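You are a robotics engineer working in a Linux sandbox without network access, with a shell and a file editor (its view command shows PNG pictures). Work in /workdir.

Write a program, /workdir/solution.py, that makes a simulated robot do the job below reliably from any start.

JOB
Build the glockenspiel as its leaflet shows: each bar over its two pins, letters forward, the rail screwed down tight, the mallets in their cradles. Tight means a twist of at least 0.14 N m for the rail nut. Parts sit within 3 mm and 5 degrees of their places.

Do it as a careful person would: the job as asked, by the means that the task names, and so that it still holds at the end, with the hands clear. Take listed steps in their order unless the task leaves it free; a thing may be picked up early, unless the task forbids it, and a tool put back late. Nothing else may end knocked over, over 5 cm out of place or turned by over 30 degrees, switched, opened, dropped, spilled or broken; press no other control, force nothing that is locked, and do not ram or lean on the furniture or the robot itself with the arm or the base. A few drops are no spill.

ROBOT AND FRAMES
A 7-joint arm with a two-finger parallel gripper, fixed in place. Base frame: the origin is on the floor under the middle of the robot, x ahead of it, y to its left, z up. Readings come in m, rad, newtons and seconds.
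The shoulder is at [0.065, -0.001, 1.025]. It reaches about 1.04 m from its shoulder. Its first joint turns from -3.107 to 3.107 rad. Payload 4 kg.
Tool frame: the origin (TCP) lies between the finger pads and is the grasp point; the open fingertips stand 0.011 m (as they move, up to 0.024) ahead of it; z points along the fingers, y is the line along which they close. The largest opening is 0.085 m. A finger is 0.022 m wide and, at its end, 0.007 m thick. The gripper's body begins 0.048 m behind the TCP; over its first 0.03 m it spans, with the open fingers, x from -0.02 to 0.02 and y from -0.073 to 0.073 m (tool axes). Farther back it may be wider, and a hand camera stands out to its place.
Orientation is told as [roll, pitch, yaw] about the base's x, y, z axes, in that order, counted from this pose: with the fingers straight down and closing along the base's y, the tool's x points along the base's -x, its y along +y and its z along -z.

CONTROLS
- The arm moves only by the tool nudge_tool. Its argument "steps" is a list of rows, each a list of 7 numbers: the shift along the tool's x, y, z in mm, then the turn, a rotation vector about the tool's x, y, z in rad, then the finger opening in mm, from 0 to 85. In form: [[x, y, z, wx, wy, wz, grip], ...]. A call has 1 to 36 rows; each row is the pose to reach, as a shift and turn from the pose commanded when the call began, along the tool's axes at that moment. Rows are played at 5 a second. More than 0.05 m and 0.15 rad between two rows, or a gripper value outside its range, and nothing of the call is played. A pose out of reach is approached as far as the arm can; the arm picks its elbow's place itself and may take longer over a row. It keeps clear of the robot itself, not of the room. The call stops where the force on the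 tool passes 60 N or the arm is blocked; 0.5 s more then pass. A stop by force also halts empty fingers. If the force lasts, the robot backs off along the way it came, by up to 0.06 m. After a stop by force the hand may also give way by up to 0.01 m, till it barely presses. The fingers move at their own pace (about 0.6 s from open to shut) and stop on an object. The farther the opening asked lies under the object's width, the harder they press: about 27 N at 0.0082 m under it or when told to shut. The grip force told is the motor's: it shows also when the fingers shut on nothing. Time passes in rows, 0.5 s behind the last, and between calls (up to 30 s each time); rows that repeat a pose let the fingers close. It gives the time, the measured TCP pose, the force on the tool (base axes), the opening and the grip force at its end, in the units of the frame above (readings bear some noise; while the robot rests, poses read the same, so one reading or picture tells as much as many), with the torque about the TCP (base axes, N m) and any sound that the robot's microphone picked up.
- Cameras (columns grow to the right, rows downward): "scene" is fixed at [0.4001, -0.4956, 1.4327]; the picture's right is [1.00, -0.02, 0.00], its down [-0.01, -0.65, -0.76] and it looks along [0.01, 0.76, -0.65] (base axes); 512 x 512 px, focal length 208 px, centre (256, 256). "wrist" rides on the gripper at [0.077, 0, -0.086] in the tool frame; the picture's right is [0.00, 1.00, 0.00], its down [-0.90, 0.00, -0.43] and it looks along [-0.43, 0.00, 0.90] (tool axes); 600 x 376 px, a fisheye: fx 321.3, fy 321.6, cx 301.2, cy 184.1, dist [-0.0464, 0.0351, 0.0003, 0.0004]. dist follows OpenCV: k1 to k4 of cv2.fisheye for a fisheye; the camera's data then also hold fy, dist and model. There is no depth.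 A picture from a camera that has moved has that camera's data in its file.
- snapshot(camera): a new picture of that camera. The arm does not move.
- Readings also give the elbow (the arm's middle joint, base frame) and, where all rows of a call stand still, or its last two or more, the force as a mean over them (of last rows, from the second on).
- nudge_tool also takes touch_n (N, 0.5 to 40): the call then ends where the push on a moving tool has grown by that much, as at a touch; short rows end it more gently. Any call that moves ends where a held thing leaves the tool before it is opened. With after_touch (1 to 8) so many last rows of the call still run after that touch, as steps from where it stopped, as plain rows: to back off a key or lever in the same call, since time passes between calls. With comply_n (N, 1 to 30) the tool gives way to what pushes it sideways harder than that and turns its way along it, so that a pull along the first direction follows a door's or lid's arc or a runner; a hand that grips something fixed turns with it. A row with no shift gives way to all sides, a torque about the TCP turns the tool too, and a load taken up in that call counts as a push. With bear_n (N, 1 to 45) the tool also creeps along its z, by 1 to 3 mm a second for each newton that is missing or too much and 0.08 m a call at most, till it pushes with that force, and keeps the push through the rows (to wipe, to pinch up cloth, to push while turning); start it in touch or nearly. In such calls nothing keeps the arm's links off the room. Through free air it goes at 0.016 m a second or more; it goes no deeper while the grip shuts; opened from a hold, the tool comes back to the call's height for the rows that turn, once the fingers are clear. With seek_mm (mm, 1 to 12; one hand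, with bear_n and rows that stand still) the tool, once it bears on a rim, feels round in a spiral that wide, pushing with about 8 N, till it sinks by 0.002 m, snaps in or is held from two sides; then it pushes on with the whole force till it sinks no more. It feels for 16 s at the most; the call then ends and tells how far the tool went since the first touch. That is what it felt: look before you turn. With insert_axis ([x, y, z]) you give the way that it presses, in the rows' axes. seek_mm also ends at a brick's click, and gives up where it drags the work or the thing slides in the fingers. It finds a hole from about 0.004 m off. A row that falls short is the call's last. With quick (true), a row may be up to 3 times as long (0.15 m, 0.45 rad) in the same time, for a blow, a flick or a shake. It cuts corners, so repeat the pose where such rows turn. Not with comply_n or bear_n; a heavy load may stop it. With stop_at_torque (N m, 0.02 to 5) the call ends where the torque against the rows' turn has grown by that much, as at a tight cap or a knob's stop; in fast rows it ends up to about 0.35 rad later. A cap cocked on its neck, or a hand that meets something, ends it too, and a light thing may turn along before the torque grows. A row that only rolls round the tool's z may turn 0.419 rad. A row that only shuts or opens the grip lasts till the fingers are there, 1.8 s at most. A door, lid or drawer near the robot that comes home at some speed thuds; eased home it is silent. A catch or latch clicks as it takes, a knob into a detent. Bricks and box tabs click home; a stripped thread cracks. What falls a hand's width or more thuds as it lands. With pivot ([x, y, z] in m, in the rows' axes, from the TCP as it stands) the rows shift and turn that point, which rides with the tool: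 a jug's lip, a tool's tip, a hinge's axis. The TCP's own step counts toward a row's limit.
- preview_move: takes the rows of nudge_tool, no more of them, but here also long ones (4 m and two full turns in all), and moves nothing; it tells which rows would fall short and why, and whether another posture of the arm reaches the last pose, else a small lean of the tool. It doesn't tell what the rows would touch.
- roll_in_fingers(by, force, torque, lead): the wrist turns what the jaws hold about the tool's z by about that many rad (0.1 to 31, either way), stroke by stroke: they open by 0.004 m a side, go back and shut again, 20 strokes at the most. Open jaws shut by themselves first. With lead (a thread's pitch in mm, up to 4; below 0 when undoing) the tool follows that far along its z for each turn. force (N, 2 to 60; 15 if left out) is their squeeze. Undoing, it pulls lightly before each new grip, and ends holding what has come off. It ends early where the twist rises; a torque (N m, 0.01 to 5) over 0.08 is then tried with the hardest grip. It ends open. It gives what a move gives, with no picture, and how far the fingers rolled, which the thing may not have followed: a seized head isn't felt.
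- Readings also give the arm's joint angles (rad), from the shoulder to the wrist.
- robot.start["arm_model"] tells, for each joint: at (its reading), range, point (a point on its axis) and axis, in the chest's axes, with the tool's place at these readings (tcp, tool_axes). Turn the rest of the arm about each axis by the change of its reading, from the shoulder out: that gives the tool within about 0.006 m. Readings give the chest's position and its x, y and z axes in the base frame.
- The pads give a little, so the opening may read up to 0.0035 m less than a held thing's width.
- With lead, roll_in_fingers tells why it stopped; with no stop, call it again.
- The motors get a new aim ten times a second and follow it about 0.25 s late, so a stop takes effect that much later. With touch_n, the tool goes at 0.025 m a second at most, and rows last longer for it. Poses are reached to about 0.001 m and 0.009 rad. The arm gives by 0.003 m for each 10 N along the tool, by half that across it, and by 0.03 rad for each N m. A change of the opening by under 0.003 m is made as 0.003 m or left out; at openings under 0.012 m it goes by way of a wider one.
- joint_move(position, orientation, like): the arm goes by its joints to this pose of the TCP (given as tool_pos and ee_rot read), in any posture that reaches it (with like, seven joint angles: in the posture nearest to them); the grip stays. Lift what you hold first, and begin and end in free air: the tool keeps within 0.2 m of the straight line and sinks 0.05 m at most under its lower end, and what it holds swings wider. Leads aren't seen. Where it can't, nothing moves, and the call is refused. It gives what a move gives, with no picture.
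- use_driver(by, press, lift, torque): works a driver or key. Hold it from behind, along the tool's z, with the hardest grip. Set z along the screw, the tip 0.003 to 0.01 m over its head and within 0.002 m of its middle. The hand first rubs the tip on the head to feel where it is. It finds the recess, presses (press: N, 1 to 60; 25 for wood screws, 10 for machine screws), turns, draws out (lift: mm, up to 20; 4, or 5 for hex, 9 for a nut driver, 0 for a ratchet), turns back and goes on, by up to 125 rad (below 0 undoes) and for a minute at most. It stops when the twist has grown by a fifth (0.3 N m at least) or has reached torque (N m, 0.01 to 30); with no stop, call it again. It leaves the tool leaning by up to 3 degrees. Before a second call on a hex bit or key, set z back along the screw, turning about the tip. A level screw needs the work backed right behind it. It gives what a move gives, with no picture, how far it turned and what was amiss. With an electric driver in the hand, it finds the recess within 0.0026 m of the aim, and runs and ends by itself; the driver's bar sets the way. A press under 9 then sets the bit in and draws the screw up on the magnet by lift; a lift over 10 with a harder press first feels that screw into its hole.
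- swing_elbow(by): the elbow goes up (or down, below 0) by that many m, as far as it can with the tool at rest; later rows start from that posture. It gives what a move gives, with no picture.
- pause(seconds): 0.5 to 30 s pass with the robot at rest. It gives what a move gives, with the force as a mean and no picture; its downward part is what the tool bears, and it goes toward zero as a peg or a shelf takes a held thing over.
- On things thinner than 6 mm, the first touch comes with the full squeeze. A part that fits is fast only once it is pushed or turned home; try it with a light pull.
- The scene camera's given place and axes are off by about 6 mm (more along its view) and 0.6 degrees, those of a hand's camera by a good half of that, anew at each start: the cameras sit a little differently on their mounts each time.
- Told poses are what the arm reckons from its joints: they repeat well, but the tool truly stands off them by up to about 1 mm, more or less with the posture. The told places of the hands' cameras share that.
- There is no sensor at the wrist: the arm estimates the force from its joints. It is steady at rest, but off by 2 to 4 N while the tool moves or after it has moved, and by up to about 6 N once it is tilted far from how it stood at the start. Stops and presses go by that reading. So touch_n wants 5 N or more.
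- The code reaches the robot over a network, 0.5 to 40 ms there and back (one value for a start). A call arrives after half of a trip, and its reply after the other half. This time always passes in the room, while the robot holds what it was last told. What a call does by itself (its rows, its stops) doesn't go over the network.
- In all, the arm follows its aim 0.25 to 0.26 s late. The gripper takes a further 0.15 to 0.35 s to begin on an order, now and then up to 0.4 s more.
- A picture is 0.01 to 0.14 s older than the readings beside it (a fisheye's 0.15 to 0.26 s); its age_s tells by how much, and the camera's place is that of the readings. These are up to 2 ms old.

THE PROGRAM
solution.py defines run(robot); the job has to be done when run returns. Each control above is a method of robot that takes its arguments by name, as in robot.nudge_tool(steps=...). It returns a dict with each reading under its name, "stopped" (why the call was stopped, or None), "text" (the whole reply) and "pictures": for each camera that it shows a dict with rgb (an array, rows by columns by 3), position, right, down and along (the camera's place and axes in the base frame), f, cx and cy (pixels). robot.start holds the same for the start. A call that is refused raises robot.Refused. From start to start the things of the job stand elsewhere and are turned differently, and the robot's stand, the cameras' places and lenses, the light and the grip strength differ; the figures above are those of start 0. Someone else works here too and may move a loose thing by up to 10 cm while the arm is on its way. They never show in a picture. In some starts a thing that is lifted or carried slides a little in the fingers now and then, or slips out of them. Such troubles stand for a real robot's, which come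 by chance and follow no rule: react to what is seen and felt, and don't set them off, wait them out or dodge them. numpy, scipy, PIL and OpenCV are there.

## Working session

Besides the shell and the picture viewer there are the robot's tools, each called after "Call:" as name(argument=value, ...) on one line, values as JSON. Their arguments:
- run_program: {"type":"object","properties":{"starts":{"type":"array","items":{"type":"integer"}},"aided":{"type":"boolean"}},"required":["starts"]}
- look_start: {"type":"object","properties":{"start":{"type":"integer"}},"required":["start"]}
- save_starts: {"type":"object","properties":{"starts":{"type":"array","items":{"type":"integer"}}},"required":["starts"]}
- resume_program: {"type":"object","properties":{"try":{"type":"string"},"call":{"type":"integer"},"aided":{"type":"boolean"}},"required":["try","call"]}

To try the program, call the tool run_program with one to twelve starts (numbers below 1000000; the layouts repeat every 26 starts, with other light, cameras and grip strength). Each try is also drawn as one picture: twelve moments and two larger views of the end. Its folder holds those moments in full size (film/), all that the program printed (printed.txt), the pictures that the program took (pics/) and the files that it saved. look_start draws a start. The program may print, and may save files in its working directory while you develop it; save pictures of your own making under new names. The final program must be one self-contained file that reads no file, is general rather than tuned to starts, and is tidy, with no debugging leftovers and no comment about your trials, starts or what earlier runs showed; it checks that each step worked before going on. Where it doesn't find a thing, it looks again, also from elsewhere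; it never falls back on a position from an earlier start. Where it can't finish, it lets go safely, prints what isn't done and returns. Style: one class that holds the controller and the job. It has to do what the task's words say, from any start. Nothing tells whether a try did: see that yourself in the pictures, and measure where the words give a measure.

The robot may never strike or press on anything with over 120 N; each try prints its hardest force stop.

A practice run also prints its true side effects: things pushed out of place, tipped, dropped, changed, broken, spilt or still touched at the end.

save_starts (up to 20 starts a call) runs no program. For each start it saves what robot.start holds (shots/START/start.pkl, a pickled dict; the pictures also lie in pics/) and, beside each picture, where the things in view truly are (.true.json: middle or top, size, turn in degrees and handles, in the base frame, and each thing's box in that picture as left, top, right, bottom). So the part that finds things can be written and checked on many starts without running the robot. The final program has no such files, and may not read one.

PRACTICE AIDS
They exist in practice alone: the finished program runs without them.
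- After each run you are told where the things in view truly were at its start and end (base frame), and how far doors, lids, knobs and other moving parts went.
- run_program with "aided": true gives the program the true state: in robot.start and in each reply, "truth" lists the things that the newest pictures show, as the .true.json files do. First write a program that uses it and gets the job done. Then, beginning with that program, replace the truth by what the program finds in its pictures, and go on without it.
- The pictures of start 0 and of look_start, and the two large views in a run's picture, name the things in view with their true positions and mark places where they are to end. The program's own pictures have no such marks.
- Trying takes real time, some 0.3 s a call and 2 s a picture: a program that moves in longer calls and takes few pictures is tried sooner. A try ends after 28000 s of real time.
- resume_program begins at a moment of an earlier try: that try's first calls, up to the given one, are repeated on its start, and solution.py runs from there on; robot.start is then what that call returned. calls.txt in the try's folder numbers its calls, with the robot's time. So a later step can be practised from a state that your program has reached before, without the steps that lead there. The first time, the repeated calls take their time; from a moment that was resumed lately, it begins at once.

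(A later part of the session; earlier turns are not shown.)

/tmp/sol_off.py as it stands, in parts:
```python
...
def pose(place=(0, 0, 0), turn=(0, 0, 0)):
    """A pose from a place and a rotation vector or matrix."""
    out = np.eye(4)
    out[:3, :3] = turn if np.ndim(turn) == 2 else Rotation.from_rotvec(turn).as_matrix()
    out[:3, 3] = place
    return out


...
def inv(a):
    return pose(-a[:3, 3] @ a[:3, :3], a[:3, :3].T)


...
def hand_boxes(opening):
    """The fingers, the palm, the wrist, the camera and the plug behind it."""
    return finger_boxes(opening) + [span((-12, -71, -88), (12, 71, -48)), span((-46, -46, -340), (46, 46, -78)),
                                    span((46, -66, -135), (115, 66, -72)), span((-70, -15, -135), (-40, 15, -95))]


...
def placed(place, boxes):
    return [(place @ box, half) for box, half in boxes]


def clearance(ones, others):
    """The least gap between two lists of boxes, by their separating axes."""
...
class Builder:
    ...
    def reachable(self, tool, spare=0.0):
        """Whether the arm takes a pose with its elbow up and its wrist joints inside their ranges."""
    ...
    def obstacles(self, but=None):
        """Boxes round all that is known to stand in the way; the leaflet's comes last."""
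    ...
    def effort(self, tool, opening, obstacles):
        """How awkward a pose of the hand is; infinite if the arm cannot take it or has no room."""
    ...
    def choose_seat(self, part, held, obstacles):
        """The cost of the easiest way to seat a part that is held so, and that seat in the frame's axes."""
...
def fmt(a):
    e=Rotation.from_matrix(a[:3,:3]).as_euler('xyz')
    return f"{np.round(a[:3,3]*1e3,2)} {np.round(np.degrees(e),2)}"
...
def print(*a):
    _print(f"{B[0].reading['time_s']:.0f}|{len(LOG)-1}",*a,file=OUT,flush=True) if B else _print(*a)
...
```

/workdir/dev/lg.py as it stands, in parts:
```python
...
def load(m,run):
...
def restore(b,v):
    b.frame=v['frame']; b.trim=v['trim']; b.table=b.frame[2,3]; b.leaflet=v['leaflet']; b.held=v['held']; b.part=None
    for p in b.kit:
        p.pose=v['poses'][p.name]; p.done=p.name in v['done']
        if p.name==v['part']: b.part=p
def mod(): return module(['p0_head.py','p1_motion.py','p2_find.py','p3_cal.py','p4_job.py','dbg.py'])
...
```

```bash
cd /workdir/dev && python - <<'E'
from lg import *
np.set_printoptions(suppress=True,precision=2,linewidth=200)
m=mod(); b,L=load(m,'023_start9'); restore(b,L[-1]); b.kit[7].done=True
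for p in b.kit[8:]: print(p.name,m.fmt(m.inv(b.frame)@p.pose))
print('leaflet',m.fmt(m.inv(b.frame)@b.leaflet))
p=b.kit[8]; ob=b.obstacles(p)
for c,g in p.grips[:12]:
    t=p.pose@g; print(round(c,2),m.fmt(g),b.reachable(t),round(m.clearance(m.placed(t,m.hand_boxes(0.023)),ob)*1e3,1),b.effort(t,0.023,ob),b.choose_seat(p,m.inv(g),ob)[0])
for th in np.radians([60,72,80,88,100,104,112,120,128]):
    out=[]
    for n in (3,4):
        ph=np.radians(np.arange(0,45,0.5))[:,None]+np.arange(n+1)*th/n
        w=22.08*np.cos((ph+np.pi/8)%(np.pi/4)-np.pi/8); out.append((w-np.minimum.accumulate(w,1)).max(1).min())
    print(round(np.degrees(th)),np.array(out))
E
grep -h -B1 -A2 "screw" ../runs/023*/printed.txt | grep -A2 screw | grep sits | cut -c1-70
```

```text
rail [ -14.44 -165.99    4.28] [  -0.04    0.12 -177.79]
left nut [ -22.29 -201.47    6.32] [-0.   -0.   45.47]
right nut [303.7   27.42  11.6 ] [-0.   -0.   45.47]
rear mallet [296.53  67.28  20.57] [ 0.    0.6  -2.75]
front mallet [-313.5    80.07   18.58] [ 0.   -0.03 -2.18]
leaflet [ 23.79 168.84   0.  ] [-0.    0.   -0.64]
0.0 [78.    0.   21.92] [180.   0.   0.] True 4.7 0.19107296535908624 0.17709709225252246
0.0 [77.74  0.   23.29] [180.    -8.59   0.  ] True 4.8 0.3367850067547816 0.2650362863857807
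0.0 [76.59  0.   24.08] [180.   -17.19   0.  ] True 4.8 0.4870568552767849 0.41518676063396187
0.0 [74.35  0.   24.27] [180.   -25.78   0.  ] True 4.7 0.6375764372892418 0.5654799281925352
0.0 [71.36  0.   23.86] [180.   -34.38   0.  ] True 4.7 0.7882664890046882 0.7158729803828573
0.0 [-78.     0.    21.92] [180.   0. 180.] True 5.1 0.09678227458239608 0.17709709225252235
0.0 [-77.74  -0.    23.29] [180.    -8.59 180.  ] True 5.1 0.24671617341158175 0.26503628638578075
0.0 [-76.59  -0.    24.08] [180.   -17.19 180.  ] True 5.1 0.3969181756667941 0.41518676063396187
0.0 [-74.35  -0.    24.27] [180.   -25.78 180.  ] False 5.1 inf 0.5654799281925353
0.0 [-71.36  -0.    23.86] [180.   -34.38 180.  ] False 5.1 inf 0.7158729803828574
0.35 [92.    0.   21.92] [180.   0.   0.] True 4.7 0.18785393755531665 0.1749799721678505
0.35 [91.74  0.   23.29] [180.    -8.59   0.  ] True 4.7 0.33356714530385845 0.3147152918374489
60 [0.33 0.75]
72 [0.21 0.54]
80 [0.51 0.33]
88 [0.62 0.07]
100 [0.05 0.33]
104 [0.   0.44]
112 [0.   0.63]
120 [0.   0.75]
128 [0.   0.83]
555|66    sits [-0.56 -0.47 -0.24] [-0.97  0.3  -0.  ] 0.84
838|74    sits [ 0.47 -0.14 -0.03] [ 0.01 -4.85  0.03] 0.78
618|61    sits [-0.78 -0.55 -1.04] [-1.74  0.88  0.01] 0.81
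976|69    sits [ 0.42 -0.29 -0.16] [-0.43  0.68 -0.  ] 0.72
572|61    sits [-0.09 -0.12  0.48] [-0.36  1.37 -0.  ] 0.83
694|111    sits [-0.49 -0.36 -0.57] [-0.   -0.32  0.  ] 0.92
961|119    sits [ 0.52 -0.24 -0.32] [-1.5   0.34 -0.01] 0.91
616|69    sits [-0.34 -0.06 -0.27] [2.08 0.12 0.01] 0.63
946|85    sits [ 0.62 -0.37 -0.54] [-1.6  -0.9   0.02] 0.73
455|61    sits [-0.2  -0.06  2.02] [-0.74  1.11 -0.01] 0.78
749|69    sits [ 0.54 -0.08 -0.88] [ 0.63 -2.64 -0.03] 0.75
```

```bash
cd /workdir/dev && tail -14 ../runs/023_start9/printed.txt | cut -c1-160 | head -8; python lg.py 023_start9 1 2 52 53
```

```text
230|48    sits [-1.01  0.2  -1.03] [-0.05  0.11 -0.17] 0.94
234|49 rail seen [ -13.34 -165.32   10.24] [  -6.11    8.78 -177.44] None tool [  63.54 -163.06   59.34] [-179.89    0.      2.35] 0.031000000000000003
246|53 rail seen [ -13.76 -164.27   22.61] [ -18.76    0.55 -177.89] 0.7779743476337903 tool [  63.4  -163.48   57.74] [-179.83   -0.17    2.18] 0.0310000000000
246|53 The rail: there is no room for the fingers.
248|53 The rail: there is no room for the fingers.
249|53 The rail: there is no room for the fingers.
250|53 The rail: there is no room for the fingers.
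251|53 The rail: there is no room for the fingers.
```

View /workdir/v/a.png

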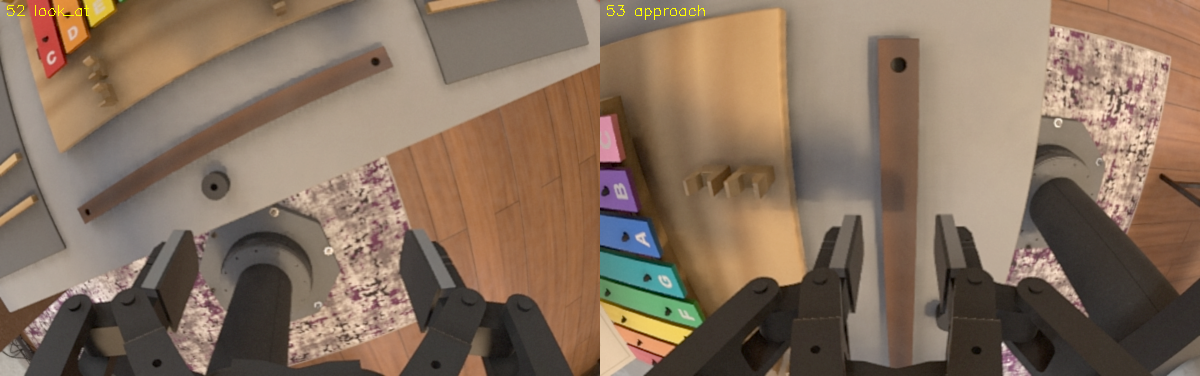

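```bash
cd /workdir/dev && cat > trouble.py <<'E'
import pickle,glob,sys,numpy as np
np.set_printoptions(suppress=True,precision=1,linewidth=200)
for run in sorted(glob.glob('/workdir/runs/'+sys.argv[1])):
    try: L=pickle.load(open(run+'/log.pkl','rb'))
    except Exception: continue
    first={}; out=[]
    for i,v in enumerate(L):
        for t in v['truth'] or []:
            n=t['name']; c=np.array(t['centre'])
            if n in('tone bar','keeper rail','glockenspiel frame','glockenspiel leaflet'):
                k=(n,t['size'][1] if n=='tone bar' else 0)
                if k in first and np.linalg.norm(c-first[k])>0.004 and not (v['part'] and np.linalg.norm(c-v['tool'][:3,3])<0.1) and not (0.757<c[2]<0.775 and n!='glockenspiel frame'): out.append((i,k,np.round((c-first[k])*1e3).tolist()))
                first[k]=c
            elif n in('mallet','rail nut','parts rest'):
                P=first.setdefault(n,[])
                if all(np.linalg.norm(c-p)>0.004 for p in P) and c[2]<0.7505:
                    if len(P)>=2: out.append((i,n,t['centre']))
                    P.append(c)
    print(run.split('/')[-1],out)
E
python trouble.py '02[23]_*'
```

```text
022_start2 [(62, 'rail nut', [0.37, 0.165, 0.731]), (63, 'rail nut', [0.364, 0.18, 0.731])]
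022_start5 []
023_start1 [(38, ('tone bar', 0.116), [4.0, 2.0, 0.0])]
023_start10 []
023_start3 [(68, ('glockenspiel frame', 0), [-5.0, -5.0, 0.0])]
023_start4 [(60, ('tone bar', 0.13), [208.0, -106.0, -4.0]), (99, 'rail nut', [0.337, 0.522, 0.736]), (100, 'rail nut', [0.347, 0.498, 0.736])]
023_start6 [(22, ('tone bar', 0.142), [-141.0, 239.0, -3.0]), (73, 'rail nut', [0.714, 0.214, 0.736])]
023_start7 []
023_start8 []
023_start9 []
```

```bash
cd /workdir/dev; cat mk.sh; wc -l p*.py dbg.py; cat p0_head.py
```

```text
#!/bin/bash
# mk.sh extra files... : builds solution.py
cd /workdir/dev
(cat p0_head.py; echo; echo; cat p1_motion.py; echo; for f in p2_find.py p3_cal.py "$@"; do cat $f; echo; done) > ../solution.py
python -c "import ast;ast.parse(open('/workdir/solution.py').read())"
  362 p0_head.py
  249 p1_motion.py
  176 p2_find.py
  135 p3_cal.py
  303 p4_job.py
   49 dbg.py
 1274 total
"""Builds the glockenspiel: eight bars, the keeper rail, two nuts and two mallets.

Poses are 4 x 4 matrices in the base frame, lengths are metres. The axes of the instrument's
frame stand on the table under its middle: x runs from the long bars to the short ones, y from
the mallets to the rail. Parts are found as outlines in the pictures of the hand's camera, and
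each is aimed from a picture that shows it in the fingers together with its place.
"""
from contextlib import suppress
from functools import partial
from itertools import product
from types import SimpleNamespace

import cv2
import numpy as np
from scipy.optimize import least_squares
from scipy.spatial.transform import Rotation

MM = 1e-3
UP = np.array([0.0, 0.0, 1.0])

# The kit. Bars are listed in the leaflet's order.
BAR_NAMES = ['red', 'orange', 'yellow', 'green', 'teal', 'blue', 'purple', 'pink']
BAR_HUES = [(-7, 13), (16, 36), (37, 70), (105, 145), (152, 195), (203, 235), (258, 320), (325, 362)]
BAR_LENGTHS = 0.15 * 2 ** (-np.array([0, 2, 4, 5, 7, 9, 11, 12]) / 24)
BAR_WIDTH, BAR_HEIGHT, BAR_HOLE = 25 * MM, 5 * MM, 2.85 * MM
NODE = 0.276                      # a bar's holes lie this share of its length from its middle
PIN_X = (31 * np.arange(8) - 108.5) * MM
ROW_Y, FELT_Z, PIN_Z = 67.5 * MM, 32 * MM, 42 * MM
PLATE = np.array([159.7, 107.15, 12]) * MM
STUD_X, COLLAR_Z, STUD_Z = 146 * MM, 43 * MM, 62 * MM
RAIL_HALF, RAIL_HOLE = np.array([158, 9, 4]) * MM, 3.5 * MM
NUT_RADIUS, NUT_HEIGHT, NUT_BORE = 11 * MM, 12 * MM, 3.2 * MM
SHAFT_RADIUS, TAIL_X, HEAD_X, HEAD_RADIUS = 3.5 * MM, -100 * MM, 98 * MM, 9.5 * MM
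CRADLE_Y, CRADLE_Z = (-65.5 * MM, -91.5 * MM), 25.5 * MM
MAT_Z, SLAT_Z, REST_MALLET_Z = 5 * MM, 15 * MM, 19 * MM
LEAFLET_WIDTH, LEAFLET_HEIGHT, LEAFLET_LEAN = 420 * MM, 300 * MM, 0.49
RESTS = {'bar': [((-31, -22, 0), (-22, 22, 14)), ((22, -22, 0), (31, 22, 14))],     # corners, in mm
         'mallet': [((-81, -11, 0), (-71, 11, 26)), ((75, -11, 0), (85, 11, 26))]}
TABLE_Z = 0.725                   # first guess of a table's height; it is measured

# The hand.
UPPER_ARM, FOREARM, WRIST_TO_TCP = 0.4208, 0.3143, 0.3095
EASY_STRETCH, FULL_STRETCH = 0.69, 0.729
MOUNT_PLACE, MOUNT_ANGLES = (0.0768, 0.0, -0.0866), (-0.445, 0.0, np.pi / 2)
PAD_HALF = 11 * MM
APPROACH = 32 * MM                # the fingers wait this far over a part for a last look
TWIST = 0.26                      # N m at which a stroke on a nut ends


def pose(place=(0, 0, 0), turn=(0, 0, 0)):
    """A pose from a place and a rotation vector or matrix."""
    out = np.eye(4)
    out[:3, :3] = turn if np.ndim(turn) == 2 else Rotation.from_rotvec(turn).as_matrix()
    out[:3, 3] = place
    return out


def flat(place, yaw=0.0):
    return pose(place, (0, 0, yaw))


def inv(a):
    return pose(-a[:3, 3] @ a[:3, :3], a[:3, :3].T)


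def apply(a, points):
    return np.asarray(points) @ a[:3, :3].T + a[:3, 3]


def shifted(a, by):
    return pose(a[:3, 3] + by, a[:3, :3])


def rotvec(a):
    return Rotation.from_matrix(a[:3, :3]).as_rotvec()


def gap(a, b):
    """The distance and the angle between two poses."""
    d = inv(a) @ b
    return np.linalg.norm(d[:3, 3]), np.linalg.norm(rotvec(d))


def blend(a, b, share):
    d = inv(a) @ b
    return a @ pose(d[:3, 3] * share, rotvec(d) * share)


def yaw_of(a):
    return np.arctan2(a[1, 0], a[0, 0])


def tilt_of(a):
    return np.arccos(np.clip(abs(a[2, 2]), 0, 1))


def wrap(angle):
    return (angle + np.pi) % (2 * np.pi) - np.pi


def unit(v):
    v = np.asarray(v, float)
    return v / (np.linalg.norm(v, axis=-1, keepdims=True) + 1e-12)


def hand(place, heading, lean=0.0):
    """A tool pose with the camera on the side `heading` and the fingers leaning that way."""
    ahead = np.array([np.cos(heading), np.sin(heading), 0.0])
    x = np.cos(lean) * ahead + np.sin(lean) * UP
    z = np.sin(lean) * ahead - np.cos(lean) * UP
    return pose(place, np.column_stack([x, np.cross(z, x), z]))


def hue_and_saturation(colours):
    return cv2.cvtColor(np.nanmedian(colours, 0).astype(np.float32)[None, None], cv2.COLOR_RGB2HSV)[0, 0, :2]


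def tip_length(opening):
    """How far the fingertips stand ahead of the TCP at an opening."""
    return np.interp(opening / MM, [0, 12, 25, 35, 45, 60, 85], [24.2, 24.6, 24.2, 23.4, 22.2, 19.1, 11.3]) * MM


# Outlines are rows of: point, tangent, outward direction, colour change going outward (0: any).

def marks(points, tangents, outward, tint=(0, 0, 0)):
    return np.hstack(np.broadcast_arrays(np.atleast_2d(points), tangents, outward, np.asarray(tint, float)))


def line(a, b, outward, tint=(0, 0, 0), step=4 * MM, least=6):
    a, b = np.asarray(a, float), np.asarray(b, float)
    length = np.linalg.norm(b - a)
    spare = min(1.5 * MM / length, 0.3)
    share = np.linspace(spare, 1 - spare, max(least, int(length / step)))[:, None]
    return marks(a + share * (b - a), unit(b - a), unit(outward), tint)


def ring(centre, radius, tint=(0, 0, 0), angles=np.arange(12) * np.pi / 6):
    out = np.column_stack([np.cos(angles), np.sin(angles), 0 * angles])
    return marks(np.asarray(centre) + radius * out, np.cross(UP, out), out, tint)


def box_outline(eye, place, half, tint=(0, 0, 0), step=4 * MM):
    """The silhouette of a box with the pose `place`, as seen from `eye`."""
    eye, axes, rows = apply(inv(place), eye), np.eye(3), []
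    for along, i, j in ((0, 1, 2), (1, 0, 2), (2, 0, 1)):
        for si in (-1, 1):
            for sj in (-1, 1):
                if (si * eye[i] > half[i]) != (sj * eye[j] > half[j]) and half[along] > 3 * MM:
                    middle = si * half[i] * axes[i] + sj * half[j] * axes[j]
                    ends = apply(place, [middle - half[along] * axes[along], middle + half[along] * axes[along]])
                    rows.append(line(*ends, place[:3, :3] @ (si * axes[i] + sj * axes[j]), tint, step))
    return np.vstack(rows)


def rod_outline(eye, a, b, radius, tint=(0, 0, 0), least=3):
    a, b = np.asarray(a, float), np.asarray(b, float)
    side = unit(np.cross(b - a, eye - a))
    return np.vstack([line(a + s * radius * side, b + s * radius * side, s * side, tint, least=least) for s in (-1, 1)])


def ball_outline(eye, centre, radius, away, tint=(0, 0, 0), spread=1.2, count=7):
    """The part of a ball's silhouette that faces `away`."""
    sight = unit(np.asarray(centre) - eye)
    side = unit(np.cross(sight, away))
    angles = np.linspace(-spread, spread, count)[:, None]
    out = np.cos(angles) * np.cross(side, sight) + np.sin(angles) * side
    return marks(centre + radius * out, np.cross(sight, out), out, tint)


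def post_outline(eye, foot, radius, height, tint=(0, 0, 0), top=None, count=7):
    """An upright cylinder: the near rim of its foot, its sides and a 'round' or 'flat' top."""
    foot = np.asarray(foot, float)
    arc = np.arctan2(*(eye - foot)[1::-1]) + np.linspace(-1.3, 1.3, count)
    rows = [ring(foot, radius, tint, arc), rod_outline(eye, foot, foot + height * UP, radius, tint, least=2)]
    if top == 'round':
        rows.append(ball_outline(eye, foot + height * UP, radius, UP, tint, count=count))
    elif top == 'flat':
        rows.append(ring(foot + height * UP, radius, tint, arc + np.pi))
    return np.vstack(rows)


def frame_outline(eye):
    rows = [box_outline(eye, flat((0, ROW_Y, FELT_Z - 0.65 * MM)), np.array([125.85, 4.92, 0.65]) * MM, (0.3, 1, 0)),
            box_outline(eye, flat((0, -2.57 * MM, FELT_Z - 0.65 * MM), 0.1138), np.array([128.65, 5.87, 0.65]) * MM,
                        (0.3, 1, 0)),
            box_outline(eye, flat((0, 0, PLATE[2] / 2)), PLATE * (1, 1, 0.5), (-0.7, 0, 0.7))]
    for x, length in zip(PIN_X, BAR_LENGTHS):
        for y in (ROW_Y, ROW_Y - 2 * NODE * length):
            rows.append(post_outline(eye, (x, y, FELT_Z + 0.6 * MM), 2 * MM, 7.25 * MM, (1, 0, 0), 'round', 4))
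    for x in (-STUD_X, STUD_X):
        rows.append(post_outline(eye, (x, ROW_Y, 30.8 * MM), 6.65 * MM, 12 * MM, (-0.3, -0.3, 1)))
        rows.append(rod_outline(eye, (x, ROW_Y, 52 * MM), (x, ROW_Y, STUD_Z - MM), 3 * MM, least=5))
    return np.vstack(rows)


def bar_outline(eye, index):
    """A bar has its origin in its middle and its letter at the end toward -x."""
    length = BAR_LENGTHS[index]
    top = np.sign(eye[2]) * BAR_HEIGHT / 2
    holes = [ring((s * NODE * length, 0, top), BAR_HOLE) for s in (-1, 1)]
    return np.vstack([box_outline(eye, pose(), np.array([length, BAR_WIDTH, BAR_HEIGHT]) / 2, step=2.5 * MM)] + holes)


def rail_outline(eye):
    holes = [ring((s * STUD_X, 0, RAIL_HALF[2]), RAIL_HOLE) for s in (-1, 1)]
    return np.vstack([box_outline(eye, pose(), RAIL_HALF)] + holes)


def nut_outline(eye):
    top = UP * NUT_HEIGHT / 2
    return np.vstack([post_outline(eye, -top, NUT_RADIUS, NUT_HEIGHT, top='flat', count=14),
                      ring(top, NUT_RADIUS, angles=np.arctan2(eye[1], eye[0]) + np.linspace(-1, 1, 9)),
                      ring(top, NUT_BORE, (0.6, 0.6, 0.6), np.arange(20) * np.pi / 10)])


def mallet_outline(eye):
    axis = np.array([1.0, 0, 0])
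    neck = (HEAD_X - HEAD_RADIUS + 0.6 * MM) * axis
    return np.vstack([rod_outline(eye, TAIL_X * axis, neck, SHAFT_RADIUS, (-1, 0, 0.4)),
                      ball_outline(eye, HEAD_X * axis, HEAD_RADIUS, axis, (0.6, 0.6, 0.6), spread=2.3, count=30),
                      ball_outline(eye, (TAIL_X + SHAFT_RADIUS) * axis, SHAFT_RADIUS, -axis, (-1, 0, 0.4), 0.5, 4)])


def leaflet_outline(eye):
    """The leaflet has its origin on the table under the middle of its lower edge."""
    left, up = np.array([-LEAFLET_WIDTH / 2, 0, 0]), np.array([0, np.sin(LEAFLET_LEAN), np.cos(LEAFLET_LEAN)])
    tint = (-0.8, -0.4, 0.4)
    return np.vstack([line(left, -left, -up, tint, 10 * MM)] +
                     [line(s * left, s * left + LEAFLET_HEIGHT * up, s * left, tint, 10 * MM) for s in (-1, 1)])


def box_points(half, step):
    """Points along the edges of a box."""
    rows = []
    for along, i, j in ((0, 1, 2), (1, 0, 2), (2, 0, 1)):
        run = np.linspace(-1, 1, max(2, int(2 * half[along] / step) + 2))
        for si in (-1, 1):
            for sj in (-1, 1):
                edge = np.zeros((len(run), 3))
                edge[:, along], edge[:, i], edge[:, j] = run, si, sj
                rows.append(edge * half)
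    return np.vstack(rows)


def span(low, high):
    """A box, as pose and half sizes, from two corners in millimetres."""
    low, high = np.array(low) * MM, np.array(high) * MM
    return pose((low + high) / 2), np.abs(high - low) / 2


def finger_boxes(opening):
    """Boxes round the pads, fingers and knuckles, in the tool's axes."""
    w, tip, boxes = opening / 2 / MM, tip_length(opening) / MM, []
    for s in (-1, 1):
        boxes += [span((-11, s * w, tip - 38), (11, s * (w + 7), tip)),
                  span((-8, s * (w + 7), tip - 40), (8, s * (w + 13), tip - 3)),
                  span((-19, s * (w + 1), -60), (19, s * (w + 34), tip - 41))]
    return boxes


def hand_boxes(opening):
    """The fingers, the palm, the wrist, the camera and the plug behind it."""
    return finger_boxes(opening) + [span((-12, -71, -88), (12, 71, -48)), span((-46, -46, -340), (46, 46, -78)),
                                    span((46, -66, -135), (115, 66, -72)), span((-70, -15, -135), (-40, 15, -95))]


def frame_boxes():
    """The plate, the two ribs with their pins, the studs and the cradles."""
    front, half = span((-134, -9, 0), (134, 9, 42))
    return [span((-160, -108, 0), (160, 108, 12)), span((-156, 58, 0), (156, 77, 43)),
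            (flat((0, -2.6 * MM, 0), 0.1138) @ front, half), span((-150, 64, 0), (-142, 71, 62)),
            span((142, 64, 0), (150, 71, 62)), span((-80, -102, 0), (-72, -55, 32)), span((76, -102, 0), (84, -55, 32))]


def leaflet_boxes(spare=0):
    """The leaning sheet with the prop behind it."""
    sheet, half = span((-210 - spare, -1, -5), (210 + spare, 175, 301))
    return [(pose(turn=(-LEAFLET_LEAN, 0, 0)) @ sheet, half)]


def placed(place, boxes):
    return [(place @ box, half) for box, half in boxes]


def clearance(ones, others):
    """The least gap between two lists of boxes, by their separating axes."""
    (a, half_a), (b, half_b) = (map(np.array, zip(*boxes)) for boxes in (ones, others))
    turn = np.einsum('aji,bjk->abik', a[:, :3, :3], b[:, :3, :3])
    shift = np.einsum('aji,abj->abi', a[:, :3, :3], b[None, :, :3, 3] - a[:, None, :3, 3])
    own, theirs = np.broadcast_to(np.eye(3), turn.shape), turn.swapaxes(2, 3)
    crossed = np.cross(own[:, :, :, None], theirs[:, :, None]).reshape(*turn.shape[:2], 9, 3)
    axes = unit(np.concatenate([own, theirs, crossed], 2))
    gaps = (np.abs(axes @ shift[..., None]) - np.abs(axes) @ half_a[:, None, :, None]
            - np.abs(axes @ turn) @ half_b[None, :, :, None])
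    return gaps.max(2).min()


def behind(eye, points, boxes, margin=1.2 * MM):
    """Which points the boxes hide from the eye."""
    hit = np.zeros(len(points), bool)
    for place, half in boxes:
        start, ends = apply(inv(place), eye), apply(inv(place), points)
        shares = (np.array([-1, 1])[:, None, None] * (half + margin) - start) / (ends - start + 1e-12)
        enter, leave = shares.min(0).max(1), shares.max(0).min(1)
        hit |= (enter < leave) & (enter < 1) & (leave > 0)
    return hit


def grip_at(x, z, heading, lean, width):
    """A tool pose in a part's axes; the pads close on the place x and reach down to the height z."""
    tool, tip = hand((0, 0, 0), heading, lean), tip_length(width)
    middle, corner = apply(tool, [(-0.87 * PAD_HALF * np.tanh(lean / 0.4), 0, tip), (-PAD_HALF, 0, tip)])
    return shifted(tool, (x - middle[0], -middle[1], z - corner[2]))


def make_kit():
    """The parts, in the leaflet's order.

    half: the half sizes of a box round it; width: what the fingers close on; length, hues: of its
    coloured face; rests: the heights at which its origin may lie, the usual one first; seat: its
    pose in the frame's axes; hover: how far over its seat it is just clear; grips, turns: the ways
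    to hold it and to seat it, each with a cost.
    """
    def part(kind, name, **facts):
        kit.append(SimpleNamespace(kind=kind, name=name, pose=None, done=False, **facts))

    kit, floors, circle = [], np.array([0, MAT_Z]), np.arange(48) * np.pi / 24
    for k, (name, length, hues) in enumerate(zip(BAR_NAMES, BAR_LENGTHS, BAR_HUES)):
        part('bar', f'{name} bar', outline=partial(bar_outline, index=k), width=BAR_WIDTH, length=length, hues=hues,
             half=np.array([length, BAR_WIDTH, BAR_HEIGHT]) / 2, rests=np.r_[SLAT_Z, floors] + BAR_HEIGHT / 2,
             seat=flat((PIN_X[k], ROW_Y - NODE * length, FELT_Z + BAR_HEIGHT / 2), np.pi / 2), hover=13 * MM,
             grips=[(20 * abs(x) + 400 * high, grip_at(x, high - BAR_HEIGHT / 2, heading, lean, BAR_WIDTH))
                    for x, high, heading, lean in product(np.array([0, -14, 14, -28, 28]) * MM, (0, 1.2 * MM),
                                                          (0, np.pi), (0, 0.15, 0.3, 0.45, 0.6))],
             turns=[(0, pose())])
    part('rail', 'rail', outline=rail_outline, width=2 * RAIL_HALF[1], length=2 * RAIL_HALF[0], hues=(8, 34),
         half=RAIL_HALF, rests=floors + RAIL_HALF[2], seat=flat((0, ROW_Y, COLLAR_Z + RAIL_HALF[2])), hover=24 * MM,
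         grips=[(abs(x - 0.078) * 25, grip_at(x * np.cos(heading), -2.5 * MM, heading, lean, 2 * RAIL_HALF[1]))
                for x, heading, lean in product((0.078, 0.092, 0.06), (0, np.pi), (0, 0.15, 0.3, 0.45, 0.6))],
         turns=[(12 * abs(roll), pose(turn=(roll, 0, 0)) @ flat((0, 0, 0), yaw))
                for roll, yaw in product(np.linspace(-0.16, 0.16, 17), (0, np.pi))])
    for which, x in (('left', -STUD_X), ('right', STUD_X)):
        part('nut', f'{which} nut', outline=nut_outline, width=2 * NUT_RADIUS, rests=floors + NUT_HEIGHT / 2,
             half=np.array([NUT_RADIUS, NUT_RADIUS, NUT_HEIGHT / 2]), hover=15 * MM,
             seat=flat((x, ROW_Y, COLLAR_Z + 2 * RAIL_HALF[2] + NUT_HEIGHT / 2)),
             grips=[(100 * high, grip_at(0, high - 4 * MM, heading, lean, 2 * NUT_RADIUS))
                    for high, heading, lean in product((0, 3.5 * MM), circle, (0, 0.2, 0.4, 0.6, 0.75, 0.9, 1.0))],
             turns=[(0, flat((0, 0, 0), yaw)) for yaw in circle[::2]])
    for which, y in zip(('rear', 'front'), CRADLE_Y):
        part('mallet', f'{which} mallet', outline=mallet_outline, width=2 * SHAFT_RADIUS, length=192 * MM, hues=(12, 55),
             half=np.array([HEAD_X + HEAD_RADIUS, SHAFT_RADIUS, SHAFT_RADIUS]), rests=np.array([REST_MALLET_Z]),
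             seat=flat((0, y, CRADLE_Z)), hover=15 * MM,
             grips=[(abs(x - 0.04) * 15, pose(turn=(roll, 0, 0)) @ grip_at(x, -6 * MM, 0, lean, 2 * SHAFT_RADIUS))
                    for x, roll, lean in product((0.04, 0.025, 0.055), np.linspace(-0.75, 0.75, 11), (0, 0.25, 0.5))],
             turns=[(0, pose(turn=(roll, 0, 0))) for roll in np.linspace(-0.9, 0.9, 13)])
    return kit


def bulk(part, place):
    """Boxes round a part at a pose."""
    head = [(place @ pose((HEAD_X, 0, 0)), np.full(3, HEAD_RADIUS))] if part.kind == 'mallet' else []
    return [(place, part.half)] + head
```

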